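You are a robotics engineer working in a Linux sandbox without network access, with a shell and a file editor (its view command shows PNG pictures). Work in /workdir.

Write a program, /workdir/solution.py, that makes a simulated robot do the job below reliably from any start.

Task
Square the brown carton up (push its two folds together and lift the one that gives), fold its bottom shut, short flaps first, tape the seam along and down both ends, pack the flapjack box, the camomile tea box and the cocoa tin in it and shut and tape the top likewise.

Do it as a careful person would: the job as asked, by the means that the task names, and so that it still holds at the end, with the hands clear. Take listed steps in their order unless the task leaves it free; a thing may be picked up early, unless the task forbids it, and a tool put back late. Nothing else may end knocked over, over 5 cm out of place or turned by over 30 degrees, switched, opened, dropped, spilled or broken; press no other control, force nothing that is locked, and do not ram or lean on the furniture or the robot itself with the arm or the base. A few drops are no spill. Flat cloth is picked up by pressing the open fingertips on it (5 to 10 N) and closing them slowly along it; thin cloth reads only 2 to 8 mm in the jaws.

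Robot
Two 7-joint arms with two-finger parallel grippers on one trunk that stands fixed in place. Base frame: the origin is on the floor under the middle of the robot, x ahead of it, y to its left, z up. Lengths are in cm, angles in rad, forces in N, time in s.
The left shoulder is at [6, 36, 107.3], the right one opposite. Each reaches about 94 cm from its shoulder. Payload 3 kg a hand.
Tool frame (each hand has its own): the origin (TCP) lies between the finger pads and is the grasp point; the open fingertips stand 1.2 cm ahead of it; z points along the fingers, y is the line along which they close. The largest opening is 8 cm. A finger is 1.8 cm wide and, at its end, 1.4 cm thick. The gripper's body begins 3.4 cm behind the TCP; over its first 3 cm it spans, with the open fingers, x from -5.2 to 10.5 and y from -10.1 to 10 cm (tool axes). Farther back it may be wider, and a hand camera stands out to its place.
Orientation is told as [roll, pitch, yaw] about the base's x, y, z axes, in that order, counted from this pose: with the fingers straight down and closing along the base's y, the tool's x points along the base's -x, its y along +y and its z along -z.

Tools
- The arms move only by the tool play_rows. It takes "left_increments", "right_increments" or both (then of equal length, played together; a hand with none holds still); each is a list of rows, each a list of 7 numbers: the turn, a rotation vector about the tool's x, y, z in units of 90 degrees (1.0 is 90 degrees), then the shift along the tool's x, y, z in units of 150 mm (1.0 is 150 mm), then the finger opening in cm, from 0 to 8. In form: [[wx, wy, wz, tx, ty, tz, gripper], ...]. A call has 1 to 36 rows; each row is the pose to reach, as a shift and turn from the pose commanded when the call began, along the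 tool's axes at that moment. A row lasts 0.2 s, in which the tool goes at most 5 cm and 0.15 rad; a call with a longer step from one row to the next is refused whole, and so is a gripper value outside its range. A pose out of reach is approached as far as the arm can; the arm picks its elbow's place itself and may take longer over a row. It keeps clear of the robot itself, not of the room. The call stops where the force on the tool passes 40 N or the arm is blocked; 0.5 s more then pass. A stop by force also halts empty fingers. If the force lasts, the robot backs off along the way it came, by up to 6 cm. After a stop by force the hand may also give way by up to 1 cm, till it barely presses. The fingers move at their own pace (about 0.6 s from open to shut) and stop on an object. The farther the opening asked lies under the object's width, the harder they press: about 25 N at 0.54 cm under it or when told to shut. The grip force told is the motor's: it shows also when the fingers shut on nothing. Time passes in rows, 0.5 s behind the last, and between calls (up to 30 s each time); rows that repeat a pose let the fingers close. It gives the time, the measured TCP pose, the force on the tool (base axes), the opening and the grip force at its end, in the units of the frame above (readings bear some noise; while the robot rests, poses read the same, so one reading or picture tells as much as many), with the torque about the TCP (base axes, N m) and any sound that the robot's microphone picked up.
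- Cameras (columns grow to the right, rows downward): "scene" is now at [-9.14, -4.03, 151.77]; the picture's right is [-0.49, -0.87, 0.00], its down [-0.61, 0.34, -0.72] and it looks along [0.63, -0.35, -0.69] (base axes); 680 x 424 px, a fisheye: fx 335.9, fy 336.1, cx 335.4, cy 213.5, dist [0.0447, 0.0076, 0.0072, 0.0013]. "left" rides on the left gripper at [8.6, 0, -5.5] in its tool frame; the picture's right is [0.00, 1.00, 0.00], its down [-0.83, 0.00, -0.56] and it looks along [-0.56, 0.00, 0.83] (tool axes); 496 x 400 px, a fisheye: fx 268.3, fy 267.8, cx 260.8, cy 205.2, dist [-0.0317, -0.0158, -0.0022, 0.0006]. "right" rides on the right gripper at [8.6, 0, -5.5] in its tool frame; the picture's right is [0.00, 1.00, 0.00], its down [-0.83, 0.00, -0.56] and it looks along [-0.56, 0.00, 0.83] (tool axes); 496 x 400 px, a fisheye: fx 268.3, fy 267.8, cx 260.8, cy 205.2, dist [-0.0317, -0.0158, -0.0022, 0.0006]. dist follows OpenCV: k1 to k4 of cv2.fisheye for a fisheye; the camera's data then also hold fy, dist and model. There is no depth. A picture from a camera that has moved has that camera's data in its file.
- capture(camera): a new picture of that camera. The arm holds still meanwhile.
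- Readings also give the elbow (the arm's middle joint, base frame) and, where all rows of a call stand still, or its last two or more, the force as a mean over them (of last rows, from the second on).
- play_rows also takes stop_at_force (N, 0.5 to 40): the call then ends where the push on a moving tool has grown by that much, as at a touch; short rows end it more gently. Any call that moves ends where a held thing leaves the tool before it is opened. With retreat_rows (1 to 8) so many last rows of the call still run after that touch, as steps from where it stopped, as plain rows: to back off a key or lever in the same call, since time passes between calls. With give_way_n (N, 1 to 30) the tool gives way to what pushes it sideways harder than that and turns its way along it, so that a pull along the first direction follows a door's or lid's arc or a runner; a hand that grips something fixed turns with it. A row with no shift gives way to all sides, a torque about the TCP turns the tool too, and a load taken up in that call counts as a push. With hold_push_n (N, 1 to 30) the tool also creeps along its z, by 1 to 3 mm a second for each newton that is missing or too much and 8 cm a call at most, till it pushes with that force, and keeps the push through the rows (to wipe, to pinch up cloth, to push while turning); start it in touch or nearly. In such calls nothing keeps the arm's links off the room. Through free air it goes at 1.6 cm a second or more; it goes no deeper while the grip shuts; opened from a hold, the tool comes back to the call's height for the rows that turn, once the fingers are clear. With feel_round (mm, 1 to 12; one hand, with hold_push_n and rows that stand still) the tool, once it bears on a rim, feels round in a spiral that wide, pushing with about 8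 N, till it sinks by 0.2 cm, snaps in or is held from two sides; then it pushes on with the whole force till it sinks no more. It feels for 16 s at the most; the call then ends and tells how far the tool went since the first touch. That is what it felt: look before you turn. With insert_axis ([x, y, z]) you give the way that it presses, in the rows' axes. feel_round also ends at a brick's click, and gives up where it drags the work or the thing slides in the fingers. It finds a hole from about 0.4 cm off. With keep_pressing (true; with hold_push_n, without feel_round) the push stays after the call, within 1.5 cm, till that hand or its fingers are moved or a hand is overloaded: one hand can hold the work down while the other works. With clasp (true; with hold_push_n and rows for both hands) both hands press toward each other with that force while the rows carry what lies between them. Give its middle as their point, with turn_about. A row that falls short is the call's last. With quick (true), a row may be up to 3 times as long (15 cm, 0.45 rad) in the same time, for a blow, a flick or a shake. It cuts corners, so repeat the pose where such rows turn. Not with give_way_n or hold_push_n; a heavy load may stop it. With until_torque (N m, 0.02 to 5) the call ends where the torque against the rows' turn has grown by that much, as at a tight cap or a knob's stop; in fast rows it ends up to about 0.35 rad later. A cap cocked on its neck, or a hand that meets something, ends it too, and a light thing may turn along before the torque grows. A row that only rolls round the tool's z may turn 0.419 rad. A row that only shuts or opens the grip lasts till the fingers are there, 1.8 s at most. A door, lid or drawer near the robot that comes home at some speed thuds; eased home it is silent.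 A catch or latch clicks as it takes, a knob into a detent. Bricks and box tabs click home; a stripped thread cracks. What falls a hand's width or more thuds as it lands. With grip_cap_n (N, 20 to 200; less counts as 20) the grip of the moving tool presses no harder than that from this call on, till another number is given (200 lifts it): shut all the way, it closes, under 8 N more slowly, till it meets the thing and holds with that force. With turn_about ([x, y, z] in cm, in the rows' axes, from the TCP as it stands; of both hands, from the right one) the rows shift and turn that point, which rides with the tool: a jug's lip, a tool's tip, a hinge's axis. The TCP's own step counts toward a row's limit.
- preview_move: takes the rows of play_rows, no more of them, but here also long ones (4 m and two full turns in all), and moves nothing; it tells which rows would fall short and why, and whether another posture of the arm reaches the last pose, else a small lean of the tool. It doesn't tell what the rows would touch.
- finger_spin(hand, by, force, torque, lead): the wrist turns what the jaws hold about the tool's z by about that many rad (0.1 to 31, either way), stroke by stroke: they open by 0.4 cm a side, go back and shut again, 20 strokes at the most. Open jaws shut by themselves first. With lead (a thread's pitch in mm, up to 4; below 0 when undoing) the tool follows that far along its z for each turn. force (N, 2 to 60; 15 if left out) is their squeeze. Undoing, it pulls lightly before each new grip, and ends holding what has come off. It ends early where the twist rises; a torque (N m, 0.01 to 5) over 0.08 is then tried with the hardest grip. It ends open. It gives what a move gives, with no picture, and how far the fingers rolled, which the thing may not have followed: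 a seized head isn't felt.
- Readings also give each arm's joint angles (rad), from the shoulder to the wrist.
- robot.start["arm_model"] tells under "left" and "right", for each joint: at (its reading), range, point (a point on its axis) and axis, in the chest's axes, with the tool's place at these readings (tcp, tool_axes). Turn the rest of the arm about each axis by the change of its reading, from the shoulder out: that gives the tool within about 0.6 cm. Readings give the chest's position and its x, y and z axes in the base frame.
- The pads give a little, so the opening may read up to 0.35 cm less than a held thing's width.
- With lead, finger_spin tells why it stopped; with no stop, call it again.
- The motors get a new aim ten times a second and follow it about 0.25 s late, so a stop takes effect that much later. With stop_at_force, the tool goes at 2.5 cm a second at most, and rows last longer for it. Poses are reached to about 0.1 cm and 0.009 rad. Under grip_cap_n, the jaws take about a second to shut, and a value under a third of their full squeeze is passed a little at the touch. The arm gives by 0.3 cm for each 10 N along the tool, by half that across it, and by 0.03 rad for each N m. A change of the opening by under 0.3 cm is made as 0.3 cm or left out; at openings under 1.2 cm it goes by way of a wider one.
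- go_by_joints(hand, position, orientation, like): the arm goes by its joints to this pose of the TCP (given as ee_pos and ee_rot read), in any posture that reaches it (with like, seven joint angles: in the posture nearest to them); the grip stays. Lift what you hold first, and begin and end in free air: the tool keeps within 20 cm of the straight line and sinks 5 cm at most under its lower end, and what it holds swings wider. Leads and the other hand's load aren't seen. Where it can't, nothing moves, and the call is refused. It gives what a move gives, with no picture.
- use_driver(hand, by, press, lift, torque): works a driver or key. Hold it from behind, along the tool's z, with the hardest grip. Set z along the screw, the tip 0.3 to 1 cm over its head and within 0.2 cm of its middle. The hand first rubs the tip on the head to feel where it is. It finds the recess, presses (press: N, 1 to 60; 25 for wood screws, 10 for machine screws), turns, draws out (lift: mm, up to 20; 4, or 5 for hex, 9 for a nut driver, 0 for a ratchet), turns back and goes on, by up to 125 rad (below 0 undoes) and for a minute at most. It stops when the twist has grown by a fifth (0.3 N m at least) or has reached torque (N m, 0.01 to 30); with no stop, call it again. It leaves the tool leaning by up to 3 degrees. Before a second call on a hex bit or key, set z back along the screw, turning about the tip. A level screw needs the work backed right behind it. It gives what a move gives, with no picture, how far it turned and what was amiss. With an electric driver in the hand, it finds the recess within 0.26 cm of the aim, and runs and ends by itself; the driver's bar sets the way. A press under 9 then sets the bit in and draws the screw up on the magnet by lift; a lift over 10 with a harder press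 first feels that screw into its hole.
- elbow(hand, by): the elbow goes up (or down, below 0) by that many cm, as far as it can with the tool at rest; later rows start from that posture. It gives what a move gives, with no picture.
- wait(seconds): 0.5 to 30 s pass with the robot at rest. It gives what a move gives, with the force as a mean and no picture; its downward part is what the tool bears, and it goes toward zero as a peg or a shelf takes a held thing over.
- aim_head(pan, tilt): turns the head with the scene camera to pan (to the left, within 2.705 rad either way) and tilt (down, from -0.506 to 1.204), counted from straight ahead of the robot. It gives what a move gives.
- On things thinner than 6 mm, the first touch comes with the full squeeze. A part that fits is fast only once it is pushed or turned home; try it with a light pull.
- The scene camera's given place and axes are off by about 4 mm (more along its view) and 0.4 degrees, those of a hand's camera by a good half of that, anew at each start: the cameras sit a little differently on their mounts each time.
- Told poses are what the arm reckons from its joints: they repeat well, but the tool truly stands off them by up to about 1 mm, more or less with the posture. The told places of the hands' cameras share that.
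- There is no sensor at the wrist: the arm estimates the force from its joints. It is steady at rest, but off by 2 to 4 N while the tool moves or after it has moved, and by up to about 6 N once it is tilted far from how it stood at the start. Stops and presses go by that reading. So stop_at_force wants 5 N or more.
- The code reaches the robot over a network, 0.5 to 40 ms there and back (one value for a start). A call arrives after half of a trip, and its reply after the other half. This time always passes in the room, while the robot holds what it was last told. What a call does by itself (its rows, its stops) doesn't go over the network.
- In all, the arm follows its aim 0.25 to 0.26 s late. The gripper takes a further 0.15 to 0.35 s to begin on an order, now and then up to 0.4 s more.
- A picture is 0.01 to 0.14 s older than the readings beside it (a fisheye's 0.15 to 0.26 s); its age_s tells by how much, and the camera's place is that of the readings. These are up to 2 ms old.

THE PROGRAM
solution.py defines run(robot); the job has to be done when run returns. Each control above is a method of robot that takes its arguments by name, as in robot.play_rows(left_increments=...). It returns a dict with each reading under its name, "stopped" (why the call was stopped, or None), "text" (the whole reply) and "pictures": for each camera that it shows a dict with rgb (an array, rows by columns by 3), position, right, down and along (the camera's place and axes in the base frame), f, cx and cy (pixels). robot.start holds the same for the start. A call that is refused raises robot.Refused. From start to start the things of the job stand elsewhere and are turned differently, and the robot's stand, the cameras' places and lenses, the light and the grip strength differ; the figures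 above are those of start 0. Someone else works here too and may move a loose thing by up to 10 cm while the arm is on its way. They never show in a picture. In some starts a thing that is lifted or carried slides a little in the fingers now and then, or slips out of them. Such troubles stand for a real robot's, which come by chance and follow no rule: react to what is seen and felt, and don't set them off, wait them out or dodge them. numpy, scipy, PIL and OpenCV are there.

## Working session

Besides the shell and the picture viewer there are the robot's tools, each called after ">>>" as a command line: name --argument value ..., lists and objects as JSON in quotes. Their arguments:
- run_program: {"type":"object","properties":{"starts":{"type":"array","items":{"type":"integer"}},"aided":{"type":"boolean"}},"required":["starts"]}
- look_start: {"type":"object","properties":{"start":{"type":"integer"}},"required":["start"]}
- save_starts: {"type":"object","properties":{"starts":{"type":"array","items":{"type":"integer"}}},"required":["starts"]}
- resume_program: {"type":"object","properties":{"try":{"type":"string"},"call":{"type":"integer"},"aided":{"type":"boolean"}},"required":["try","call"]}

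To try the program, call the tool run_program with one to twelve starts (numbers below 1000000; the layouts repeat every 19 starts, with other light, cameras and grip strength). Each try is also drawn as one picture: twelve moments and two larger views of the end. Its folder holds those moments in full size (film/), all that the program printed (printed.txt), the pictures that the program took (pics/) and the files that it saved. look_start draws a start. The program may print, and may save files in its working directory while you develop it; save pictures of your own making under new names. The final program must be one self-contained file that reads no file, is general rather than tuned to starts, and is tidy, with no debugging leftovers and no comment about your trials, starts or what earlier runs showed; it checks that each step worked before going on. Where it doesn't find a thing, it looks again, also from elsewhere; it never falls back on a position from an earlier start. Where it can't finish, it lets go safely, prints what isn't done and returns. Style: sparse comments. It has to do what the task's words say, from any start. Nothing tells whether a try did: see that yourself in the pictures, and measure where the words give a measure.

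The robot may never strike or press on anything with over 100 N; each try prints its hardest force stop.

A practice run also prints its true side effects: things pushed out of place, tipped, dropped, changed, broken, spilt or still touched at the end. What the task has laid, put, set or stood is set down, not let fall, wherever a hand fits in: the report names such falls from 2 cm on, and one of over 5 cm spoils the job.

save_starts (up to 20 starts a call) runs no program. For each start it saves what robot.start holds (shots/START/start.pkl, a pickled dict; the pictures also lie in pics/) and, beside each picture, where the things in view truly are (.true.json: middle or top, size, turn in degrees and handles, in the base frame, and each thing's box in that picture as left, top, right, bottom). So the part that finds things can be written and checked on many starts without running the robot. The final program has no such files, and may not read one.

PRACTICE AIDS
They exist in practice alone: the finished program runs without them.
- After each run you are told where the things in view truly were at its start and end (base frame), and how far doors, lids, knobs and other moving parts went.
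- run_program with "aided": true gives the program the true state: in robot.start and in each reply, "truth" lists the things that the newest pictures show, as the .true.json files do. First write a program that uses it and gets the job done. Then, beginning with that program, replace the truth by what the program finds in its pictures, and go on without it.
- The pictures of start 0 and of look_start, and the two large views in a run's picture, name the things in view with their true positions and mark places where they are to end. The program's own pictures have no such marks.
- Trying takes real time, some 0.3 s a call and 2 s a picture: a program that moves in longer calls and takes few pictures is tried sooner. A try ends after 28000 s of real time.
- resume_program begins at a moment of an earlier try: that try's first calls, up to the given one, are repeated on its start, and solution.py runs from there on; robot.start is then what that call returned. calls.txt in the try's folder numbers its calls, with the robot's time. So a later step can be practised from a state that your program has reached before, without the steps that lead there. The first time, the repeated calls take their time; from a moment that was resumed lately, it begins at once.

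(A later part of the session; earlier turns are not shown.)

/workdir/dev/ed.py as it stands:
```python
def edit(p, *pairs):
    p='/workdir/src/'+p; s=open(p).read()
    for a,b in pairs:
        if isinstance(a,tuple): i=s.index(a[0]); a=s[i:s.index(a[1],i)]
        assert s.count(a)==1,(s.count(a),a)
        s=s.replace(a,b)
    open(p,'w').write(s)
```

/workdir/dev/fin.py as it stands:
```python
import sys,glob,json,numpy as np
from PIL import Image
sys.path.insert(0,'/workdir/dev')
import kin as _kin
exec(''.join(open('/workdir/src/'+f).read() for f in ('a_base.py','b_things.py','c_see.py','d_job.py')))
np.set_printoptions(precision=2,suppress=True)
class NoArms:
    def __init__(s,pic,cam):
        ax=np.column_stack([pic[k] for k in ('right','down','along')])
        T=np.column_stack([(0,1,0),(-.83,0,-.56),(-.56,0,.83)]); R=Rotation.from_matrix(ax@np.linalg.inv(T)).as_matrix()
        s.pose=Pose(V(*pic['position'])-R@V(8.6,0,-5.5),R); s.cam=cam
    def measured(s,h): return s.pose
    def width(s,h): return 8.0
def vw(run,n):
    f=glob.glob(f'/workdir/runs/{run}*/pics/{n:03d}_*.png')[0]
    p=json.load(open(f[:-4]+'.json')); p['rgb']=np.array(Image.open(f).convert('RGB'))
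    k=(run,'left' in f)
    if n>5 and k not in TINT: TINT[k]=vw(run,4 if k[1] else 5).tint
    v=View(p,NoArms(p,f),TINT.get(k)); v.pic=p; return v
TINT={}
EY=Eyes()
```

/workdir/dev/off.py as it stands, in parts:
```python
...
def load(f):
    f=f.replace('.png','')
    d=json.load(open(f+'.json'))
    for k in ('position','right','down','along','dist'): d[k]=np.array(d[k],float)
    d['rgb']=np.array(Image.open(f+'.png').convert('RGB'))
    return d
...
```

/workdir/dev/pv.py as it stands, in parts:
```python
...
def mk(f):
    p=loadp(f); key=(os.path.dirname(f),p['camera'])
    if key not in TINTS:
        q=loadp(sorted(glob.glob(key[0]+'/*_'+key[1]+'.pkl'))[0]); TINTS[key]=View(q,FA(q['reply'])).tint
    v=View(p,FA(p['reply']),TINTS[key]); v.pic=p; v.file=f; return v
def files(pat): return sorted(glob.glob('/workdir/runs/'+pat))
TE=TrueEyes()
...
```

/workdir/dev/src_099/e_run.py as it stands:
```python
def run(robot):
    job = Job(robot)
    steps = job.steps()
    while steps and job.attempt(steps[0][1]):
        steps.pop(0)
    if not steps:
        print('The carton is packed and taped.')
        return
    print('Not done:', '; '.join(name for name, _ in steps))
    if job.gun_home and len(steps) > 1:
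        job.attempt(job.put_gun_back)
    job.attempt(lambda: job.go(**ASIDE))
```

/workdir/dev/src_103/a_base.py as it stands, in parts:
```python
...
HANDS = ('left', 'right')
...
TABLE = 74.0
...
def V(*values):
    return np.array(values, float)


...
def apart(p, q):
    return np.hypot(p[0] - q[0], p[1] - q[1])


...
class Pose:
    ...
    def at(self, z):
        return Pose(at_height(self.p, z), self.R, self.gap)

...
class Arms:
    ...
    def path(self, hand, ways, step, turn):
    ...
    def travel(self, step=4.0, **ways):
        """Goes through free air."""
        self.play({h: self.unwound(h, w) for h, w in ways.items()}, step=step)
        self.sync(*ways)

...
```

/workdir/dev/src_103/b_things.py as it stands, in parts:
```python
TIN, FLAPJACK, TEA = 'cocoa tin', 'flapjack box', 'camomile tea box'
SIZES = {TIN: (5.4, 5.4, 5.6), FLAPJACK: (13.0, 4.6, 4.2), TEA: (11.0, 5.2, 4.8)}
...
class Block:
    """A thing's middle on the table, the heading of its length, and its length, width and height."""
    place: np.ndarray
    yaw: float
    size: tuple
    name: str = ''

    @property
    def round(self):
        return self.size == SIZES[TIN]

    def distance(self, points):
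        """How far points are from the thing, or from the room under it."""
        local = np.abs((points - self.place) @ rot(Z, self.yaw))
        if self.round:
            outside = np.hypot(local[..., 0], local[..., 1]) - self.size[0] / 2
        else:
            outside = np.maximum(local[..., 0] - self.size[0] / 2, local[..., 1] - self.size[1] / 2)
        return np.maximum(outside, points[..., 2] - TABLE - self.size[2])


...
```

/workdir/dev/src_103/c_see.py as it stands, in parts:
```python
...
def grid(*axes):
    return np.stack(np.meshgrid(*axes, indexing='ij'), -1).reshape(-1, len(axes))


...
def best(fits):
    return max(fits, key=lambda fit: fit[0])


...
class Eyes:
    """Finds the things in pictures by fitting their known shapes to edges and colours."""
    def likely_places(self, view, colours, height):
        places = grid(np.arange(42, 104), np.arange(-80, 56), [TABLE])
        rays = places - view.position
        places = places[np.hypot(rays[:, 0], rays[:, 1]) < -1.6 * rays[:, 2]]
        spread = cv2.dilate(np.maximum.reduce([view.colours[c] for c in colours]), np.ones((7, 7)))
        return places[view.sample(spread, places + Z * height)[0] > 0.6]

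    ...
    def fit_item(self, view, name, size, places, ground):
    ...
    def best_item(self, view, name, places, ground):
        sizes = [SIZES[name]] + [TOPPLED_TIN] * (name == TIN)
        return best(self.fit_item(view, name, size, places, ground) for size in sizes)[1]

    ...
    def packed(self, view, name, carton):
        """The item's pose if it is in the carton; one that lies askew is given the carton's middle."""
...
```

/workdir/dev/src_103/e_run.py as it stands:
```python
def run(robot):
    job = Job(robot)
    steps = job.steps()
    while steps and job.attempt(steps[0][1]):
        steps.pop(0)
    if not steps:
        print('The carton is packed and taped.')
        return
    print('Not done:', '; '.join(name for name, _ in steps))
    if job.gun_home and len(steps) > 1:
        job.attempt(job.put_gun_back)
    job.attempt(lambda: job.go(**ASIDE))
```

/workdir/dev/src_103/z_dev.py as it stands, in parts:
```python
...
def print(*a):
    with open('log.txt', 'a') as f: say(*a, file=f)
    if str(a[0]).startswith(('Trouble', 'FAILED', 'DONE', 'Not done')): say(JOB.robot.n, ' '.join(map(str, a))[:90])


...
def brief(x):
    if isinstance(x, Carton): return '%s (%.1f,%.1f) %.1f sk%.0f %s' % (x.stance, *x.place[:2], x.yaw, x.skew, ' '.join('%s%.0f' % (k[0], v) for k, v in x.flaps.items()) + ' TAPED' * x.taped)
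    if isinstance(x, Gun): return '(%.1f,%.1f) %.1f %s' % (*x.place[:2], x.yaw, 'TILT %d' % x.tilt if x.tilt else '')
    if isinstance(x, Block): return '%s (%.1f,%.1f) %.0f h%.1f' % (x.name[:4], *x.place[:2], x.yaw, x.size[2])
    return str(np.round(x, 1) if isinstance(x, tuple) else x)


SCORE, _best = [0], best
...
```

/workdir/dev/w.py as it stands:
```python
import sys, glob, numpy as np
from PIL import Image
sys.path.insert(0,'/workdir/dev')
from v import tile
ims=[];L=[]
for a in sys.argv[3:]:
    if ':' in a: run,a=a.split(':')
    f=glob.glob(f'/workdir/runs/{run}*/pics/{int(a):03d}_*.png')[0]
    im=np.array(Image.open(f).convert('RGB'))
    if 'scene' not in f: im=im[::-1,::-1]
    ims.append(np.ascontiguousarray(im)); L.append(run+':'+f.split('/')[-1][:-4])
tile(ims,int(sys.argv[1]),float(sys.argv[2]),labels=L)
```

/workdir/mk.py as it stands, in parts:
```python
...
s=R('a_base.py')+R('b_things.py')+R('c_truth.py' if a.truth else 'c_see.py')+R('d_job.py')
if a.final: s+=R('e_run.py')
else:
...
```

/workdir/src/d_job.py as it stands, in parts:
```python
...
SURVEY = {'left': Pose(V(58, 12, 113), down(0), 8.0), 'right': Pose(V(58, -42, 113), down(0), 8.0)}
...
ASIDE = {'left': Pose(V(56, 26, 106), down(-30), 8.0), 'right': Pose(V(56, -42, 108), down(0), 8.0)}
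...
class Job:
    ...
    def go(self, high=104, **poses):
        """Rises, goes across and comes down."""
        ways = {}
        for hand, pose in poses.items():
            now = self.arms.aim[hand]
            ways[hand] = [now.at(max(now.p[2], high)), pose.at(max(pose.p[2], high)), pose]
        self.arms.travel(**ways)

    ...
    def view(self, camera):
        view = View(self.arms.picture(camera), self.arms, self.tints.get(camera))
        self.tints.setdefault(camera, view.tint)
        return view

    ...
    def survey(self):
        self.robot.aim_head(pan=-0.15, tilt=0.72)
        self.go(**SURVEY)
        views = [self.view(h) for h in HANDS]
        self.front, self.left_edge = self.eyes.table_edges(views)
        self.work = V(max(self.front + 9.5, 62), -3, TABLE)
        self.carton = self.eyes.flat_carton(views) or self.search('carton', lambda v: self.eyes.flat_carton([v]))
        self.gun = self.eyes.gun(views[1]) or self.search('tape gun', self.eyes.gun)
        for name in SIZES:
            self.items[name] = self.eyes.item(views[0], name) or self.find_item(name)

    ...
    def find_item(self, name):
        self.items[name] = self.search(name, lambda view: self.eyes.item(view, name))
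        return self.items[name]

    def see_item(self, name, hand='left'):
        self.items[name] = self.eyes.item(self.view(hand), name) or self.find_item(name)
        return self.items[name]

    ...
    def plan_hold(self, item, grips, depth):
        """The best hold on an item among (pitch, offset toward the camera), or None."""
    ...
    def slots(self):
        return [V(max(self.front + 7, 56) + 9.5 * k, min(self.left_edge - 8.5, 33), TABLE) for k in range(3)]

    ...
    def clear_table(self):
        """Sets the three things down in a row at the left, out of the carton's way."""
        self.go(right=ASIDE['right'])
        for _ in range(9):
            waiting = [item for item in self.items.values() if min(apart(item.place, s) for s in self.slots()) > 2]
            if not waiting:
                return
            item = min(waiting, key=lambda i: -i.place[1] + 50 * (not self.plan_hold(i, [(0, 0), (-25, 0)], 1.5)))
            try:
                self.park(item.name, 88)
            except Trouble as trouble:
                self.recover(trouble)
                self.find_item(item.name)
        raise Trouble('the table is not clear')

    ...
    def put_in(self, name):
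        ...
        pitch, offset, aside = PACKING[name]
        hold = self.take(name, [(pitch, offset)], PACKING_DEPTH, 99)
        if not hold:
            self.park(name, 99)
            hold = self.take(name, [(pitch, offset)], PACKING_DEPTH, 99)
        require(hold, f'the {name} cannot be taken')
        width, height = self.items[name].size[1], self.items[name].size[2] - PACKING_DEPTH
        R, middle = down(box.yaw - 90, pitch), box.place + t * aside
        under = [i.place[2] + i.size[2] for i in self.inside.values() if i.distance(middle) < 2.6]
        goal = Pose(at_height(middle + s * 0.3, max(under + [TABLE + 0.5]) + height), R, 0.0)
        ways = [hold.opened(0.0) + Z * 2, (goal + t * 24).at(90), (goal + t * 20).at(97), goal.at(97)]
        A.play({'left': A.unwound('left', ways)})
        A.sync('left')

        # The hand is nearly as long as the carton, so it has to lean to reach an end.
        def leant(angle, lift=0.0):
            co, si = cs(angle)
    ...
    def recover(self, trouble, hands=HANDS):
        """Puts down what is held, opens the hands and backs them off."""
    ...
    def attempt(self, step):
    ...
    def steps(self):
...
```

```bash
cd /workdir; cat src/c_see.py
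```

```text
FINE = ((0.35, 2, 3.0), (0.17, 1.1, 1.2), (0.12, 0.9, 0.3), (0.04, 0.25, 0.3))


def grid(*axes):
    return np.stack(np.meshgrid(*axes, indexing='ij'), -1).reshape(-1, len(axes))


def around(middle, reach, step):
    return middle + np.arange(-round(reach / step), round(reach / step) + 1) * step


def within(values, low, high, soft):
    """1 well inside a range and -1 well outside it."""
    return np.clip(np.minimum(values - low, high - values) / soft, -1, 1)


def best(fits):
    return max(fits, key=lambda fit: fit[0])


class View:
    """A fisheye picture, with its colours taken relative to the table's grey, and its edges."""

    def __init__(self, picture, arms, tint=None):
        self.picture, self.position = picture, V(*picture['position'])
        self.axes = np.column_stack([picture[k] for k in ('right', 'down', 'along')])
        rgb = cv2.GaussianBlur(picture['rgb'].astype(np.float32), (0, 0), 0.7)
        self.seen = self.uncovered(rgb, arms)
        logs = np.log(rgb + 8)
        self.tint, level = self.table_grey(logs, tint)
        logs -= self.tint + level
        self.light = logs[..., 1]
        self.red, self.blue = logs[..., 0] - self.light, logs[..., 2] - self.light
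        dx, dy = (cv2.Sobel(np.log(rgb + 25), -1, *order, scale=1 / 8) for order in ((1, 0), (0, 1)))
        tensor = np.dstack([(dx * dx - dy * dy).sum(2), 2 * (dx * dy).sum(2), (dx * dx + dy * dy).sum(2)])
        self.edges = {}
        for blur, faint in ((0.3, 0.004), (1.2, 0.0015), (3.0, 0.0008)):
            smooth = cv2.GaussianBlur(tensor, (0, 0), blur)
            bearing = smooth[..., :2] / (smooth[..., 2:] + faint)
            self.edges[blur] = np.dstack([bearing * self.seen[..., None], self.seen])
        self.colours = {name: layer * self.seen for name, layer in self.classify(tensor[..., 2]).items()}

    def table_grey(self, logs, tint):
        """The table's tint and brightness; a camera's first picture, mostly bare table, gives the tint."""
        table = grid(np.arange(54, 96), np.arange(-70, 31), [TABLE])
        colours = self.sample(logs, table)[0][self.sample(self.seen, table)[0] > 0.9]
        tints = colours - colours[:, 1:2]
        if tint is None:
            tint = tints[::20][(np.abs(tints[:, None] - tints[::20]).max(2) < 0.04).sum(0).argmax()]
        alike = np.abs(tints - tint).max(1) < 0.1
        if alike.sum() < 30:
            return tint, np.median(logs[self.seen > 0, 1])
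        return np.median(tints[alike], axis=0), np.median(colours[alike, 1])

    def classify(self, slope):
        red, blue, light = self.red, self.blue, self.light
        grey = within(np.hypot(red, blue), -1, 0.13, 0.05)
        busy = within(np.sqrt(cv2.GaussianBlur(slope, (0, 0), 1.5)), 0.05, 9, 0.02)
        bare = np.minimum.reduce([grey, -busy, within(light, -9, 0.3, 0.08)])
        board = np.minimum(within(red, 0.1, 0.65, 0.05), within(blue, -0.95, -0.16, 0.08))
        yellow = np.minimum(within(blue, -9, -0.3, 0.15), within(red / np.maximum(-blue, 0.1), 0.02, 0.36, 0.08))
        orange = np.minimum(within(red, 0.3, 0.6, 0.04), within(blue, -1.1, -0.42, 0.08))
        printed = np.clip(np.minimum(-bare, np.maximum(-board, yellow)), -1, 0.3)
        return {'board': board, 'clear': -board, 'bare': bare, 'lid': np.minimum(grey, np.maximum(busy, -0.3)),
                'orange': np.maximum(orange, np.minimum(within(red - blue, 0.2, 9, 0.05), 0)),
                'red': within(red, 0.58, 9, 0.1), 'steel': grey * 0.5,
                TIN: np.maximum(printed, within(np.minimum(red, blue), 0.04, 9, 0.04)),
                FLAPJACK: np.maximum(printed, within(red, -9, -0.13, 0.06)),
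                TEA: np.maximum(printed, np.minimum(yellow, within(red, 0, 0.33, 0.05)))}

    def pixels(self, points):
        x, y, z = np.moveaxis((points - self.position) @ self.axes, -1, 0).astype(np.float32)
        radius, camera = np.hypot(x, y) + 1e-6, self.picture
        angle = np.minimum(np.arctan2(radius, z), 1.5)
        scale = angle * np.polyval([*camera['dist'][::-1], 1], angle * angle) / radius
        return np.stack([camera['f'] * x * scale + camera['cx'],
                         camera['fy'] * y * scale + camera['cy']], -1).astype(np.float32)

    def sample(self, layer, points):
        pixels = self.pixels(points)
        if not pixels.size:
            return np.zeros(np.atleast_2d(pixels[..., 0]).shape + layer.shape[2:])
        return cv2.remap(layer, pixels.reshape(-1, *pixels.shape[-2:]), None, cv2.INTER_LINEAR)

    def uncovered(self, rgb, arms):
        """Marks the pixels that show neither the hands nor the lens's rim."""
        dark = (cv2.blur(rgb.max(2), (5, 5)) < 12).astype(np.uint8)
        _, parts = cv2.connectedComponents(dark)
        corners = parts[[0, 0, -1, -1], [0, -1, 0, -1]]
        seen = (~np.isin(parts, corners[corners > 0])).astype(np.float32)
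        for hand in HANDS:
            pose, half = arms.measured(hand), arms.width(hand) / 2
            boxes = [((-2, 2), (k, k + 4.1), (-9, -3.3)) for k in np.linspace(-10.2, 6.1, 5)]
            for side in (1, -1):
                boxes += [((-1, 1), (side * (half - 0.1), side * (half + 1.6)), (-0.8, 1.3)),
                          ((-1.1, 1.1), (side * (half + 0.3), side * (half + 2.7)), (-3.4, -0.8))]
            if np.linalg.norm(pose.p - self.position) > 12:
                boxes += [((-5, 5), (-5, 5), (-28, -5)), ((3, 10.5), (-1.5, 1.5), (-12, -4.5))]
            for box in boxes:
                points = pose.p + grid(*(np.linspace(*span, 3) for span in box)) @ pose.R.T
                if ((points - self.position) @ self.axes[:, 2]).min() > 0:
                    cv2.fillConvexPoly(seen, cv2.convexHull(self.pixels(points).astype(np.int32)), 0)
        return cv2.erode(seen, np.ones((5, 5)))


class Shape:
    """Sample points on a thing's faces and edges, in its own frame."""

    def __init__(self, spacing):
        self.spacing, self.faces, self.spots, self.edges = spacing, [], {}, []

    def steps(self, side, spacing):
        count = max(1, round(np.linalg.norm(side) / spacing))
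        return (np.arange(count) + 0.5) / count

    def edge(self, start, side):
        self.edges += [(start + side * k, unit(side)) for k in self.steps(side, self.spacing / 2)]

    def line(self, points):
        for p, q in zip(points, points[1:]):
            self.edge(p, q - p)

    def paint(self, colour, corner, u, v):
        shares = grid(self.steps(u, self.spacing), self.steps(v, self.spacing))
        self.spots.setdefault(colour, []).extend(corner + shares @ np.array([u, v]))

    def face(self, colour, corner, u, v, edges='bt'):
        """A parallelogram with some of its bottom, top, left and right edges."""
        self.faces.append((corner, np.linalg.inv(np.array([u, v, unit(np.cross(u, v))]))))
        if colour:
            self.paint(colour, corner, u, v)
        for name in edges:
            self.edge(*{'b': (corner, u), 't': (corner + v, u), 'l': (corner, v), 'r': (corner + u, v)}[name])

    def walls(self, colour, outline, side, edges='btl'):
        for p, q in zip(outline, np.roll(outline, -1, 0)):
            self.face(colour, p, q - p, side, edges)

    def box(self, colour, corner, u, v, w):
        self.walls(colour, [corner, corner + u, corner + u + v, corner + v], w)
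        self.face(colour, corner + w, u, v, '')

    def ring(self, middle, radius):
        return [middle + toward(a) * radius for a in range(0, 360, 20)]

    def drum(self, colour, lid, foot, radius, height):
        self.walls(colour, self.ring(foot, radius), Z * height, 'bt')
        for end in (foot, foot + Z * height):
            for angle in (0, 45, 90, 135):
                u, v = toward(angle) * radius * 0.92, toward(angle + 90) * radius * 0.38
                self.face(None, end - u - v, 2 * u, 2 * v, '')
            self.paint(lid, end - V(0.6, 0.6, 0) * radius, X * 1.2 * radius, Y * 1.2 * radius)

    def apron(self, colour, outline):
        """The table round a footprint."""
        for p, q in zip(outline, np.roll(outline, -1, 0)):
            out = np.cross(unit(q - p), Z)
            self.paint(colour, p + out * 0.5, q - p, out * self.spacing)

    def finish(self, R=np.eye(3), shift=0.0):
        corners, inverses = map(np.array, zip(*self.faces))
        self.corners, self.inverses = corners @ R.T + shift, R @ inverses
        self.edges = np.array(self.edges) @ R.T
        self.edges[:, 0] += shift
        self.spots = {colour: np.array(points) @ R.T + shift for colour, points in self.spots.items()}
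        return self

    def visible(self, points, eye):
        start = (points[None] - self.corners[:, None]) @ self.inverses
        rays = eye - points
        rays = (rays / np.linalg.norm(rays, axis=1, keepdims=True)) @ self.inverses
        travel = -start[..., 2] / np.where(np.abs(rays[..., 2]) < 1e-6, 1e-6, rays[..., 2])
        hits = start[..., :2] + rays[..., :2] * travel[..., None]
        return ~((travel > 0.05) & (np.abs(hits - 0.5) < 0.5).all(-1)).any(0)

    def evidence(self, views, places, yaw, blur, from_above=False):
        """For each place, how well each edge sample and each face sample agrees with the pictures."""
        R, middle = rot(Z, yaw), places.mean(0)
        edges, colours = [np.zeros((len(places), 1))], [np.zeros((len(places), 1))]
        for view in views:
            eye = Z * 999 if from_above else (view.position - middle) @ R
            points, tangents = np.moveaxis(self.edges[self.visible(self.edges[:, 0], eye)] @ R.T, 1, 0)
            run = view.pixels(middle + points + tangents * 0.3) - view.pixels(middle + points)
            double = 2 * np.arctan2(run[:, 0], -run[:, 1])
            found = view.sample(view.edges[blur], places[:, None] + points)
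            edges.append(found[..., 0] * np.cos(double) + found[..., 1] * np.sin(double) - 0.2 * found[..., 2])
            for colour, spots in self.spots.items():
                spots = spots[self.visible(spots, eye)]
                colours.append(view.sample(view.colours[colour], places[:, None] + spots @ R.T))
        return np.hstack(edges), np.hstack(colours)

    def scores(self, views, places, yaw, blur, from_above=False):
        edges, colours = self.evidence(views, places, yaw, blur, from_above)
        return edges.mean(1) + colours.mean(1)

    def polish(self, views, place, yaw, rounds, turning=True):
        """Searches ever closer round a pose; a round is (step, turn, blur)."""
        for step, turn, blur in rounds:
            places = grid(around(place[0], 5 * step, step), around(place[1], 5 * step, step), [place[2]])
            yaws = around(yaw, 5 * turn, turn) if turning else [yaw]
            scores = np.array([self.scores(views, places, y, blur) for y in yaws])
            i, j = np.unravel_index(scores.argmax(), scores.shape)
            place, yaw = places[j], yaws[i]
        return scores.max(), place, yaw

    def locate(self, views, places, yaws, tries, rounds=FINE):
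        """The best pose, as (score, place, yaw), that grows out of one of the likeliest places."""
        if not len(places):
            return -1, None, None
        scores = np.array([self.scores(views, places, y, 3.0, np.ptp(places, axis=0).max() > 25) for y in yaws])
        fits = []
        for _ in range(tries):
            i, j = np.unravel_index(scores.argmax(), scores.shape)
            fits.append(self.polish(views, places[j], yaws[i], rounds, len(yaws) > 1))
            scores[:, np.linalg.norm(places - places[j], axis=1) < 3] = -9
        return best(fits)


def rectangle(corner, u, v):
    return [corner, corner + u, corner + u + v, corner + v]


def item_shape(name, size, ground):
    shape, (length, width, height) = Shape(1.0), size
    if size == TOPPLED_TIN:
        shape.drum(TIN, 'steel', -Z * width / 2, height / 2, width)
        return shape.finish(rot(X, 90), Z * height / 2)
    if name == TIN:
        shape.drum(TIN, 'clear' if ground == 'board' else 'steel', V(0, 0, 0), width / 2, height)
        shape.line(shape.ring(Z * height, 2.0))
        shape.spots['lid'] = shape.ring(Z * height, 2.45)
        outline = shape.ring(V(0, 0, 0), width / 2 + 0.7)
    else:
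        outline = rectangle(V(-length / 2, -width / 2, 0), X * length, Y * width)
        shape.box(name, outline[0], X * length, Y * width, Z * height)
    shape.apron(ground, outline)
    return shape.finish()


def gun_shape(tilt, rise):
    shape, roll = Shape(1.0), V(7.6, 2.45, -2.4)
    shape.box('red', V(-11.1, -1.1, -1.5), X * 12.3, Y * 2.2, Z * 3.0)
    shape.face('red', V(-11.1, -1.1, -1.5), X * 12.3, Y * 2.2, '')
    shape.drum('orange', 'red', roll, 5.3, 4.8)
    for end in (roll, roll + Z * 4.8):
        shape.spots['orange'] += shape.ring(end, 4.5)
        shape.line(shape.ring(end, 3.7))
    if tilt:
        plate = V((0.35, 3.7, -2.7), (10.9, 3.7, -2.7), (19.1, -3.5, -2.7), (11, -3, -2.7), (0.35, -1.8, -2.7))
        shape.face('steel', plate[0], plate[1] - plate[0], -Y * 6.2, '')
        shape.face('steel', plate[1], (plate[2] - plate[1]) * 0.6, -Y * 2.8, '')
        shape.line([*plate, plate[0]])
    R = rot(Y, -rise) @ rot(X, tilt)
    middle = V(7.6, 2.45 * cs(tilt)[0], {0: 2.9, 180: 2.8, 90: 5.9, -90: 5.3}[tilt])
    return shape.finish(R, middle - R @ V(7.6, 2.45, 0))


def carton_shape(carton):
    shape, (co, si) = Shape(2.0), cs(carton.skew)
    length = X * 2 * (HALF_LENGTH + BOARD)
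    if carton.stance == LYING:
        corner, depth = V(-HALF_LENGTH - BOARD, -WALL / 2 - FLAP, 0), Y * (WALL + 2 * FLAP)
        side = V(15 * co, 0, 15 * si + 2 * BOARD)
        if carton.skew < 5:
            shape.face('board', corner + V(BOARD, 0, 0.8), X * 37, depth, 'btlr')
            shape.apron('clear', rectangle(corner, X * 37.7, depth))
        else:
            shape.walls('board', rectangle(corner, length, side), depth)
            shape.apron('clear', rectangle(corner, length, depth))
        return shape.finish()
    if carton.stance == ON_END:
        depth, side, up = X * 18.85, Y * 2 * (HALF_WIDTH + BOARD), V(0, -co, si) * length[0]
        corner = V(-11.5, -(side + up)[1] / 2, 0)
        shape.walls('board', rectangle(corner, side, up), depth)
        shape.face('board', corner + depth, side, up, '')
        shape.apron('clear', rectangle(corner, depth, side))
        return shape.finish()
    side = V(15 * co * (1 if carton.stance == BOTTOM_UP else -1), 15 * si + 2 * BOARD, 0)
    outline, height = rectangle(-(length + side) / 2, length, side), Z * (carton.rim - TABLE)
    shape.walls('board', outline, height)
    shape.apron('clear', outline)
    for name, p, q in zip(('right', 'far', 'left', 'near'), outline, np.roll(outline, -1, 0)):
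        if name in carton.flaps:
            (co, si), way = cs(carton.flaps[name]), unit(q - p)
            inward = np.cross(Z, way)
            hinge = p + height + way * BOARD + inward * BOARD * (1 - co) + Z * BOARD * (si - (name not in HANDS))
            shape.face('board', hinge, q - p - way * 2 * BOARD, (Z * co + inward * si) * FLAP, 'tlr')
    if carton.taped:
        shape.face(None, height + V(-HALF_LENGTH, -TAPE / 2, BOARD + 0.1), X * 2 * HALF_LENGTH, Y * TAPE)
    return shape.finish()


class Eyes:
    """Finds the things in pictures by fitting their known shapes to edges and colours."""

    def likely_places(self, view, colours, height):
        places = grid(np.arange(42, 104), np.arange(-80, 56), [TABLE])
        rays = places - view.position
        places = places[np.hypot(rays[:, 0], rays[:, 1]) < -1.6 * rays[:, 2]]
        spread = cv2.dilate(np.maximum.reduce([view.colours[c] for c in colours]), np.ones((7, 7)))
        return places[view.sample(spread, places + Z * height)[0] > 0.6]

    def table_edges(self, views):
        """The x of the table's front edge and the y of its left one."""
        view = views[0]
        xs, ys = np.arange(42, 59, 0.2), np.arange(28, 60, 0.2)
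        light = np.median(view.sample(view.light, grid(xs, np.arange(-10, 28), [TABLE]).reshape(len(xs), -1, 3)), 1)
        front = xs[2 + np.argmax(light[4:] - light[:-4])]
        light = np.median(view.sample(view.light, grid(np.arange(57, 85), ys, [TABLE]).reshape(-1, len(ys), 3)), 0)
        return front, ys[3 + np.argmax(light[:-4] - light[4:] > 0.15)]

    def fit_item(self, view, name, size, places, ground):
        upright_tin = size == SIZES[TIN]
        yaws, tries = ([0], 6) if upright_tin else (range(0, 180, 12), 3)
        score, place, yaw = item_shape(name, size, ground).locate([view], places, yaws, tries)
        if score < 0.45:
            return -1, None
        lid = place + grid(around(0, size[0] / 2, 0.3), around(0, size[1] / 2, 0.3), [size[2]]) @ rot(Z, yaw).T
        coloured = upright_tin or (view.sample(view.colours[name], lid) > 0.4).mean() > 0.06
        if not coloured or view.sample(view.seen, lid).mean() < 0.6:
            return -1, None
        return score, Block(place, yaw, size, name)

    def best_item(self, view, name, places, ground):
        sizes = [SIZES[name]] + [TOPPLED_TIN] * (name == TIN)
        return best(self.fit_item(view, name, size, places, ground) for size in sizes)[1]

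    def item(self, view, name):
        colours = (TIN, 'lid') if name == TIN else (name,)
        return self.best_item(view, name, self.likely_places(view, colours, 5), 'bare')

    def packed(self, view, name, carton):
        """The item's pose if it is in the carton; one that lies askew is given the carton's middle."""
        for floor in (5.3, 0.5) if name == FLAPJACK else (0.5,):
            places = carton.place + grid(around(0, 9, 1), around(0, 5, 1), [floor]) @ rot(Z, carton.yaw).T
            item = self.best_item(view, name, places, 'board')
            if item:
                return item
        inside = carton.place + grid(around(0, 10.5, 0.25), around(0, 7, 0.25), [7]) @ rot(Z, carton.yaw).T
        layer = np.maximum(view.colours[name], view.colours['steel'] * 2 * (name == TIN))
        coloured = inside[view.sample(layer, inside)[0] > 0.7]
        if len(coloured) > {TIN: 130, TEA: 200, FLAPJACK: 50}[name]:
            return Block(at_height(np.median(coloured, 0), TABLE + 0.5), carton.yaw + 90, SIZES[name], name)
        return None

    def gun(self, view):
        fits = []
        for tilt, rise in GUN_STANCES:
            places = self.likely_places(view, ['red'], 18 if rise < 0 else 4.4)
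            fits.append((*gun_shape(tilt, rise).locate([view], places, range(-180, 180, 10), 2), tilt, rise))
            if fits[-1][0] > 1.1:
                break
        score, place, yaw, tilt, rise = best(fits)
        distinct = score > 0.5 and sum(fit[0] > score - 0.3 for fit in fits) == 1
        return Gun(place, wrap(yaw), tilt, rise) if distinct or score > 0.7 else None

    def gun_sits_well(self, view, hand):
        """Whether the handle reaches as far past the hand's camera as it does in a sound hold."""
        handle = grid(np.arange(4, 9.1, 0.5), [-0.5, 0, 0.5], [-1.5]) @ (hand.R @ rot(Y, -GUN_PITCH)).T
        return (view.sample(view.red, hand.p + handle)[0].reshape(-1, 3).max(1) > 0.25).all()

    def flat_carton(self, views):
        places = grid(np.arange(50, 92, 1.5), np.arange(-45, 15, 1.5), [TABLE])
        score, place, yaw = carton_shape(Carton(LYING, None, 0, 2)).locate(views, places, range(-160, -19, 6), 2)
        return Carton(LYING, place, yaw, 2) if score > 1.1 else None

    def carton(self, views, guess, stances, spread=1):
        places = grid(around(guess.place[0], 12 * spread, 1.5), around(guess.place[1], 12 * spread, 1.5), [TABLE])
        fits = []
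        for stance in stances:
            starts = []
            for skew in (2, 25, 45, 65, 87) if stance == LYING else (87,):
                shape = carton_shape(Carton(stance, None, 0, skew))
                score, place, yaw = shape.locate(views, places, around(guess.yaw, 42 * spread, 7), 1, FINE[:1])
                starts.append((score, Carton(stance, place, yaw, skew)))
            fits.append(self.refine(views, best(starts)[1]))
        score, box = best(fits)
        return box if score > 0.85 else None

    def refine(self, views, box):
        """Fits the flaps, the skew and the pose in turn."""
        for step, rounds in ((3, FINE[:2]), (1.5, FINE[1:])):
            if box.stance in (BOTTOM_UP, UPRIGHT):
                for side in ('right', 'left', 'far', 'near'):
                    box = self.likeliest(views, [replace(box, flaps={**box.flaps, side: a}, taped=False)
                                                 for a in np.arange(-72, 94, step)])
                box = self.likeliest(views, [box, replace(box, flaps=dict.fromkeys(box.flaps, 90), taped=True)])
            box = self.likeliest(views, [replace(box, skew=a) for a in around(box.skew, 4 * step, step / 2) if a > 0])
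            score, box.place, box.yaw = carton_shape(box).polish(views, box.place, box.yaw, rounds)
        return score, box

    def untaped(self, views, carton):
        """How many cm of the seam and of its two ends show no tape."""
        s, t, top = carton.along, carton.across, at_height(carton.place, carton.rim + BOARD)
        spots = [(top + s * k, Z) for k in range(-10, 11)]
        spots += [(top + s * end * 11.35 - Z * k, s * end) for end in (1, -1) for k in (1.5, 2.5, 3.5)]

        def covered(view, spot, normal):
            row = spot + V(-5, -1, 1, 5)[:, None] * t
            tint = view.sample(view.red - view.blue, row)[0]
            in_sight = unit(view.position - spot) @ normal > 0.12 and view.sample(view.seen, row).min() > 0.5
            return in_sight and tint[1:3].min() - tint[::3].mean() > 0.08

        return sum(not any(covered(view, *spot) for view in views) for spot in spots)

    def likeliest(self, views, boxes):
        def support(box):
            edges, colours = carton_shape(box).evidence(views, box.place[None], box.yaw, 1.2)
            return edges.sum() + np.minimum(colours, 0).sum()

        return max(boxes, key=support)
```

```bash
cd /workdir; python - <<'E'
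import glob
L=[l.split() for l in open('runs/107_start143/calls.txt') if l.strip()]
caps=[l[0] for l in L if l[3]=='capture']
P=sorted((f.split('/')[-1] for f in glob.glob('runs/107_start143/pics/*.png') if '/000_' not in f), key=lambda p:int(p.split('_')[0]))
print(len(caps),len(P)); print([(c,p[:-4]) for c,p in zip(caps,P) if 225<int(c)<330])
out=''
for l in L[220:330]:
    k={'play_rows':'p','wait':'w','capture':'C','go_by_joints':'J'}.get(l[3],'?')
    out+=k if k!='C' else 'C%s '%l[0]
print(out)
E
```

```text
260 260
[('226', '270_left'), ('227', '271_right'), ('230', '274_left'), ('231', '275_right'), ('237', '281_left'), ('238', '282_right'), ('241', '286_left'), ('242', '287_right'), ('246', '291_left'), ('249', '294_left'), ('259', '305_left'), ('262', '308_right'), ('265', '311_left'), ('268', '314_right'), ('271', '317_left'), ('274', '320_left'), ('275', '321_right'), ('279', '326_left'), ('287', '334_left'), ('290', '337_right'), ('293', '340_left'), ('296', '343_left'), ('297', '344_right'), ('301', '349_left'), ('304', '352_left'), ('307', '355_left'), ('310', '358_right'), ('313', '361_left'), ('321', '370_left'), ('324', '373_right'), ('327', '376_left')]
ppJpwC226 C227 pwC230 C231 ppppwC237 C238 pwC241 C242 ppwC246 pwC249 ppppppppwC259 pwC262 pwC265 pwC268 pwC271 pwC274 C275 ppwC279 ppppppwC287 pwC290 pwC293 pwC296 C297 ppwC301 pwC304 pwC307 pwC310 pwC313 ppppppwC321 pwC324 pwC327 pJw
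```

```bash
cd /workdir; python dev/w.py 4 0.95 107_start143:294 308 311 314 317 320 326 349
```

```text
(no output)
```

View /tmp/a.png

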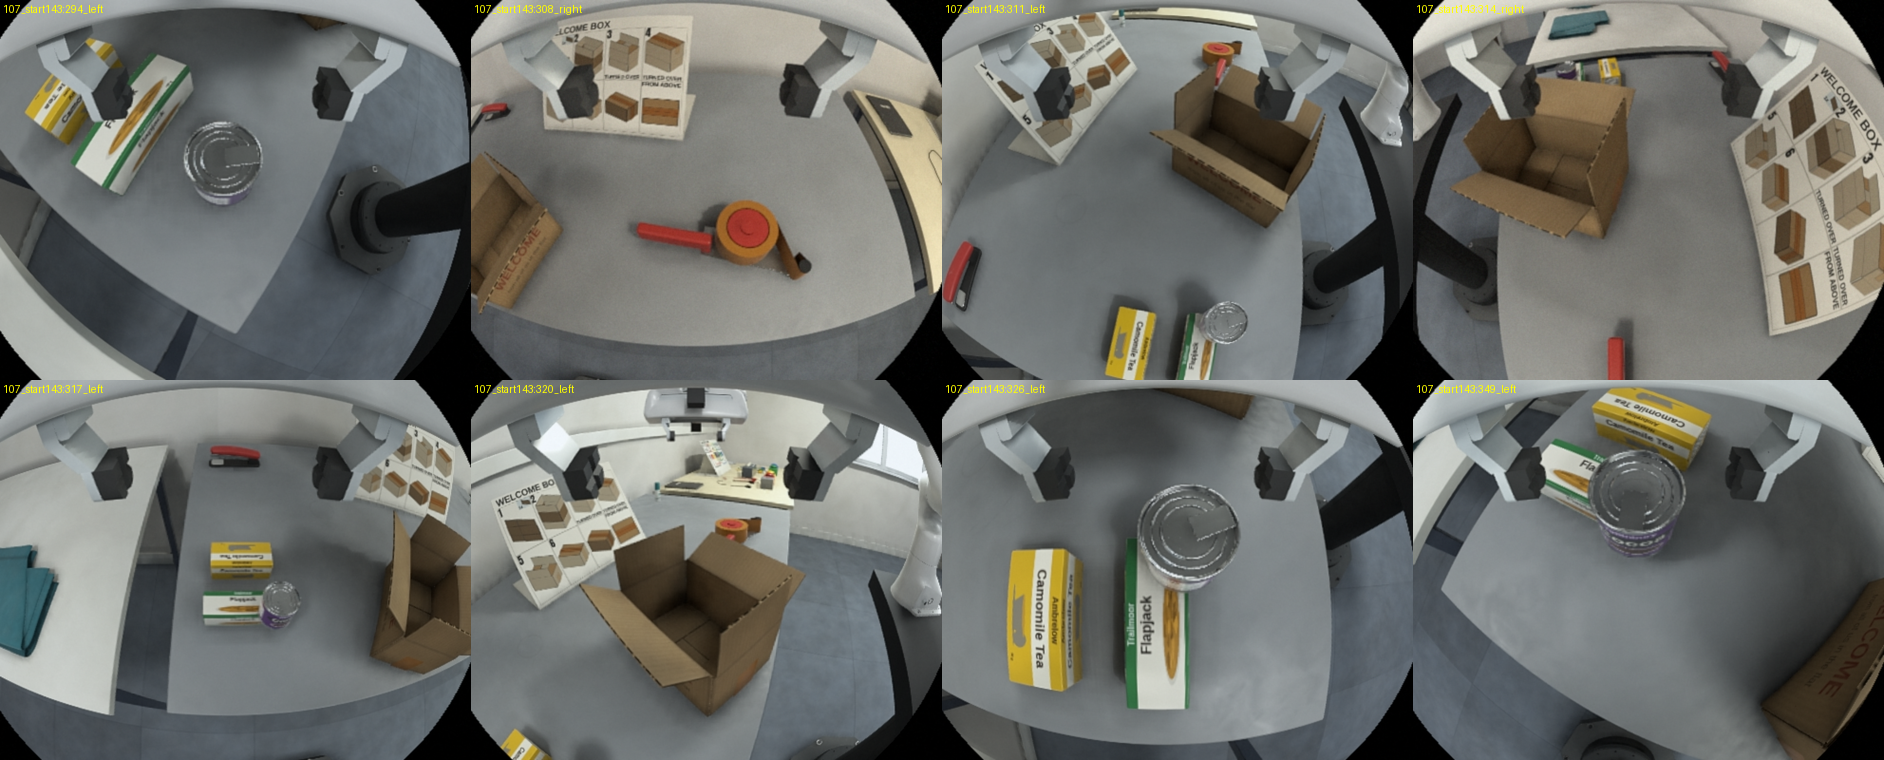

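```bash
cd /workdir; cat dev/t_items.py dev/pv.py; nproc; cp -r src dev/src_107; cat > /tmp/e.py <<'E'
exec(open('dev/ed.py').read())
edit('c_see.py',
("""    def likely_places(self, view, colours, height):
        places = grid(np.arange(42, 104), np.arange(-80, 56), [TABLE])
""","""    def likely_places(self, view, colours, height, floor=TABLE):
        places = grid(np.arange(42, 104), np.arange(-80, 56), [floor])
"""),
("""        return best(self.fit_item(view, name, size, places, ground) for size in sizes)[1]
""","""        return best(self.fit_item(view, name, size, places, ground) for size in sizes)
"""),
(("    def item(self, view, name):","    def packed("),
'''    def item(self, view, name, known):
        """Finds an item on the table or, where that fits badly, on top of one of the known ones."""
        colours = (TIN, 'lid') if name == TIN else (name,)
        fits = [self.best_item(view, name, self.likely_places(view, colours, 5), 'bare')]
        for under in known.values():
            if under.name != name and fits[0][0] < 0.8:
                places = self.likely_places(view, colours, 5, under.top)
                score, item = self.best_item(view, name, places[under.distance(places) < 0.3], 'bare')
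                if item and under.distance(item.place) < 0.5:
                    fits.append((score, item))
        return best(fits)[1]

'''),
("""            item = self.best_item(view, name, places, 'board')
""","""            item = self.best_item(view, name, places, 'board')[1]
"""))
edit('b_things.py',
("""    def distance(self, points):
""","""    @property
    def top(self):
        return self.place[2] + self.size[2]

    def distance(self, points):
"""),
("points[..., 2] - TABLE - self.size[2])","points[..., 2] - self.top)"),
('"""A thing\'s middle on the table, the heading of its length, and its length, width and height."""','"""The middle of a thing\'s underside, the heading of its length, and its length, width and height."""'))
edit('d_job.py',
("self.eyes.item(views[0], name) or","self.eyes.item(views[0], name, self.items) or"),
("lambda view: self.eyes.item(view, name))","lambda view: self.eyes.item(view, name, self.items))"),
("self.eyes.item(self.view(hand), name) or","self.eyes.item(self.view(hand), name, self.items) or"),
("under = [i.place[2] + i.size[2] for i in","under = [i.top for i in"))
E
python /tmp/e.py; grep -n "Block(" src/*.py | cut -c1-150
cat > /tmp/q.py <<'E'
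import sys,time; sys.path.insert(0,'dev')
from fin import *
import fin
run='107_start143'
first=sorted(glob.glob(f'runs/{run}/pics/*.png'))[3:6]
for f in first:
    if 'left' in f or 'right' in f:
        n=int(f.split('/')[-1][:3]); k=(run,'left' in f)
        if k not in TINT:
            TINT[k]=None; TINT[k]=vw(run,n).tint
known={FLAPJACK:Block(V(65.5,32.9,74),91,SIZES[FLAPJACK],FLAPJACK),TEA:Block(V(75.1,32.8,74),90,SIZES[TEA],TEA)}
bi=Eyes.best_item
def b(s,*a):
    o=bi(s,*a); print('   ',len(a[2]),'%.2f'%o[0],o[1] and (o[1].place,o[1].size[2])); return o
Eyes.best_item=b
for n in (294,311,317,326,349,352,355,361):
    t=time.time(); print(n); i=EY.item(vw(run,n),TIN,known); print(' ->',i and i.place,'%.1fs'%(time.time()-t))
E
python /tmp/q.py
```

```text
exec(open('/workdir/dev/pv.py').read())
from multiprocessing import Pool
def one(f):
    v=mk(f); out=[]
    for n in SIZES:
        b=EY.item(v,n); t=TE.item(v,n)
        seen=v.sample(v.seen,t.place+grid([-2,0,2],[-2,0,2],[3])).mean() if t else 0
        out.append((n,f[14:-9],SCORE[0],bool(b),seen,apart(b.place,t.place) if b and t else -1,abs(wrap(b.yaw-t.yaw,0,180)) if b and t and n!=TIN else 0,brief(b)))
    return out
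F=[f for pat in sys.argv[1:] for f in files(pat+'/*_left.pkl')]
def keep(f):
    p=pickle.load(open(f,'rb')); return p['stage'] in ('look round','clear the table') or p['stage']=='pack the three things' and p['reply']['left_ee_pos'][2]<95
rows=sum(Pool(2).map(one,list(filter(keep,F))),[])
for n in SIZES:
    R=[r for r in rows if r[0]==n]; ok=[r for r in R if r[3] and 0<=r[5]<1 and r[6]<5]
    print(n,len(R),'good',len(ok),'scores',np.percentile([r[2] for r in ok],[0,10,50]).round(2),'max err %.2f %.1f'%(max(r[5] for r in ok),max(r[6] for r in ok)))
    for r in R:
        if r not in ok and (r[3] or r[4]>0.8 or r[2]>0.42): print('   %s %.2f found=%d seen %.1f err %.1f %.0f %s'%r[1:])
import sys,glob,pickle,os,time,json; sys.path.insert(0,'/workdir/dev')
from v import loadp,find,tile
R_=lambda f: open('/workdir/src/'+f).read()
exec(R_('a_base.py')+R_('b_things.py')+R_('c_see.py'))
TRUTH=False
exec(R_('z_dev.py').split('class Counting')[0].replace('def print(','def _print(')); exec('def brief'+R_('z_dev.py').split('def brief')[1].split('def logged')[0])
class FA(Arms):
    def __init__(self,r): self.reply=r
TINTS={}
def mk(f):
    p=loadp(f); key=(os.path.dirname(f),p['camera'])
    if key not in TINTS:
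        q=loadp(sorted(glob.glob(key[0]+'/*_'+key[1]+'.pkl'))[0]); TINTS[key]=View(q,FA(q['reply'])).tint
    v=View(p,FA(p['reply']),TINTS[key]); v.pic=p; v.file=f; return v
def files(pat): return sorted(glob.glob('/workdir/runs/'+pat))
TE=TrueEyes()
EY=Eyes()
def draw(v,shape,place,yaw,im=None,col=(0,255,0)):
    im=v.pic['rgb'].copy() if im is None else im; R=rot(Z,yaw); P=shape.edges[:,0]; P=P[shape.visible(P,(v.position-place)@R)]
    for x,y in v.pixels(place+P@R.T): cv2.circle(im,(int(x*16),int(y*16)),10,col,-1,cv2.LINE_AA,4)
    return im
def up(im): return np.ascontiguousarray(im[::-1,::-1])
def truth_at(v):
    return v
2
src/b_things.py:80:            return [Block(self.place, self.yaw, (23.5, 16.5, height + 1))]
src/b_things.py:81:        return [Block(self.place, self.yaw, (23.5, 16.5, height + FLAP)),
src/b_things.py:82:                Block(self.place, self.yaw, (22.5, 30, height + 4.5))]
src/b_things.py:103:        return [Block(self.point(7.6), self.yaw, (10.6, 5.2, 10.9)),
src/b_things.py:104:                Block(self.point(16 if self.rise > 0 else 0), self.yaw, (8, 5.2, 16 if self.rise > 0 else 21))]
src/c_see.py:322:        return score, Block(place, yaw, size, name)
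src/c_see.py:351:            return Block(at_height(np.median(coloured, 0), TABLE + 0.5), carton.yaw + 90, SIZES[name], name)
src/z_dev.py:65:        return Block(V(*t['centre'][:2], TABLE), t['yaw'], (L, W, H), name)
294
    358 0.83 (array([55.95, 32.87, 74.  ]), 5.6)
 -> [55.95 32.87 74.  ] 0.3s
311
    1100 -1.00 None
    40 0.56 (array([63.33, 27.78, 78.2 ]), 5.6)
    38 -1.00 None
 -> [63.33 27.78 78.2 ] 0.7s
317
    1295 0.61 (array([64.81, 26.68, 74.  ]), 5.6)
    65 0.67 (array([63.44, 27.43, 78.2 ]), 5.6)
    15 -1.00 None
 -> [63.44 27.43 78.2 ] 0.7s
326
    384 0.56 (array([62.9 , 26.34, 74.  ]), 5.6)
    41 0.73 (array([63.53, 27.86, 78.2 ]), 5.6)
    9 -1.00 None
 -> [63.53 27.86 78.2 ] 0.6s
349
    346 0.55 (array([64.84, 27.96, 74.  ]), 5.6)
    46 0.72 (array([63.48, 27.66, 78.2 ]), 5.6)
    0 -1.00 None
 -> [63.48 27.66 78.2 ] 0.5s
352
    388 0.60 (array([62.96, 25.99, 74.  ]), 5.6)
    45 0.83 (array([63.48, 27.73, 78.2 ]), 5.6)
    10 -1.00 None
 -> [63.48 27.73 78.2 ] 0.6s
355
    387 -1.00 None
    40 0.73 (array([63.62, 27.85, 78.2 ]), 5.6)
    10 -1.00 None
 -> [63.62 27.85 78.2 ] 0.6s
361
    1303 0.61 (array([64.7 , 26.12, 74.  ]), 5.6)
    64 0.68 (array([63.5 , 27.46, 78.2 ]), 5.6)
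    17 -1.00 None
 -> [63.5  27.46 78.2 ] 0.7s
```

```bash
cd /workdir; cat > /tmp/e.py <<'E'
exec(open('dev/ed.py').read())
edit('d_job.py',
("""            waiting = [item for item in self.items.values() if min(apart(item.place, s) for s in self.slots()) > 2]
""","""            waiting = [i for i in self.items.values() if np.linalg.norm(self.slots() - i.place, axis=1).min() > 2]
"""),
("""key=lambda i: -i.place[1] + 50 * (not self.plan_hold(i, [(0, 0), (-25, 0)], 1.5)))""",
"""key=lambda i: (-i.place[2], not self.plan_hold(i, [(0, 0), (-25, 0)], 1.5), -i.place[1]))"""))
edit('e_run.py',
("""    print('Not done:', '; '.join(name for name, _ in steps))
    if job.gun_home and len(steps) > 1:
        job.attempt(job.put_gun_back)
    job.attempt(lambda: job.go(**ASIDE))
""","""    if len(steps) > 1 and (not job.gun_home or job.attempt(job.put_gun_back)):
        steps.pop()
    job.attempt(lambda: job.go(**ASIDE))
    print('Not done:', '; '.join(name for name, _ in steps))
"""))
E
python /tmp/e.py; awk 'length>120' src/[abcde]_*.py
cat > dev/t_stack.py <<'E'
exec(open('/workdir/dev/pv.py').read())
from multiprocessing import Pool
def one(f):
    v=mk(f); out=[]
    known={n:b for n in SIZES if (b:=TE.item(v,n))}
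    for n in SIZES:
        b=EY.item(v,n,known); t=known.get(n)
        out.append((n,f[14:-9],bool(b),bool(b) and b.place[2]>75,bool(t),SCORE[0],brief(b),brief(t)))
    return out
F=[f for pat in sys.argv[1:] for f in files(pat+'/*_left.pkl')]
def keep(f):
    p=pickle.load(open(f,'rb')); return p['stage'] in ('look round','clear the table') or p['stage']=='pack the three things' and p['reply']['left_ee_pos'][2]<95
rows=sum(Pool(2).map(one,list(filter(keep,F))),[])
print(len(rows),'found',sum(r[2] for r in rows))
for r in rows:
    if r[3]: print(r)
E
(timeout 500 python dev/t_stack.py '090*' '085*' '098*' > /tmp/stack.txt 2>&1 &)
cat > dev/x_stack.py <<'E'

def _once(self, step):
    self.tints.clear()
    self.arms.travel(left=[self.arms.aim['left'].at(110)])
    self.go(**SURVEY)
    for h in HANDS: self.view(h)
    self.find_item(TIN)
    try:
        step(); return True
    except Exception as trouble:
        self.recover(trouble); return False
Job.attempt = _once
E
grep "'stage': 6" runs/090_start86/stages.txt | cut -c1-900; python mk.py --resume 090_start86 6 --last 6 --extra dev/x_stack.py
```

```text
            item = min(waiting, key=lambda i: (-i.place[2], not self.plan_hold(i, [(0, 0), (-25, 0)], 1.5), -i.place[1]))
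{'stage': 6, 'call': 235, 'state': "{'items': {'cocoa tin': Block(place=array([56., 33., 74.]), yaw=90, size=(5.4, 5.4, 5.6), name='cocoa tin'), 'flapjack box': Block(place=array([65.5, 33. , 74. ]), yaw=90, size=(13.0, 4.6, 4.2), name='flapjack box'), 'camomile tea box': Block(place=array([75., 33., 74.]), yaw=90, size=(11.0, 5.2, 4.8), name='camomile tea box')}, 'inside': {}, 'tints': {'left': array([ 0.081,  0.   , -0.089], dtype=float32), 'right': array([ 0.081,  0.   , -0.044], dtype=float32)}, 'front': np.float64(47.40000000000008), 'left_edge': np.float64(44.39999999999994), 'carton': Carton(stance='upright', place=array([61.83, -2.92, 74.  ]), yaw=np.float64(-28.0), skew=np.float64(87.75), flaps={'right': np.float64(-57.0), 'left': np.float64(-55.5), 'far': np.float64(4.5), 'near': np.float64(4.5)}, taped=False), 'gun': Gun(place=array([ 66., -44.,  74.]), yaw=-100, tilt=0, rise=
resume at call 235
```

```bash
cd /workdir; cat > /tmp/e.py <<'E'
exec(open('dev/ed.py').read())
edit('d_job.py',
("""            item = min(waiting, key=lambda i: (-i.place[2], not self.plan_hold(i, [(0, 0), (-25, 0)], 1.5), -i.place[1]))""",
"""            item = max(waiting, key=lambda i: (i.place[2], bool(self.plan_hold(i, [(0, 0), (-25, 0)], 1.5)), i.place[1]))"""))
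E
python /tmp/e.py; python - <<'E'
exec(open('/workdir/dev/ed.py').read())
edit('d_job.py',
("""            item = max(waiting, key=lambda i: (i.place[2], bool(self.plan_hold(i, [(0, 0), (-25, 0)], 1.5)), i.place[1]))""",
"""            easy = [i for i in waiting if i.place[2] > TABLE or self.plan_hold(i, [(0, 0), (-25, 0)], 1.5)]
            item = max(easy or waiting, key=lambda i: (i.place[2], i.place[1]))"""))
E
awk 'length>120' src/[abcde]_*.py; python mk.py --resume 090_start86 6 --last 6 --extra dev/x_stack.py
```

```text
resume at call 235
```

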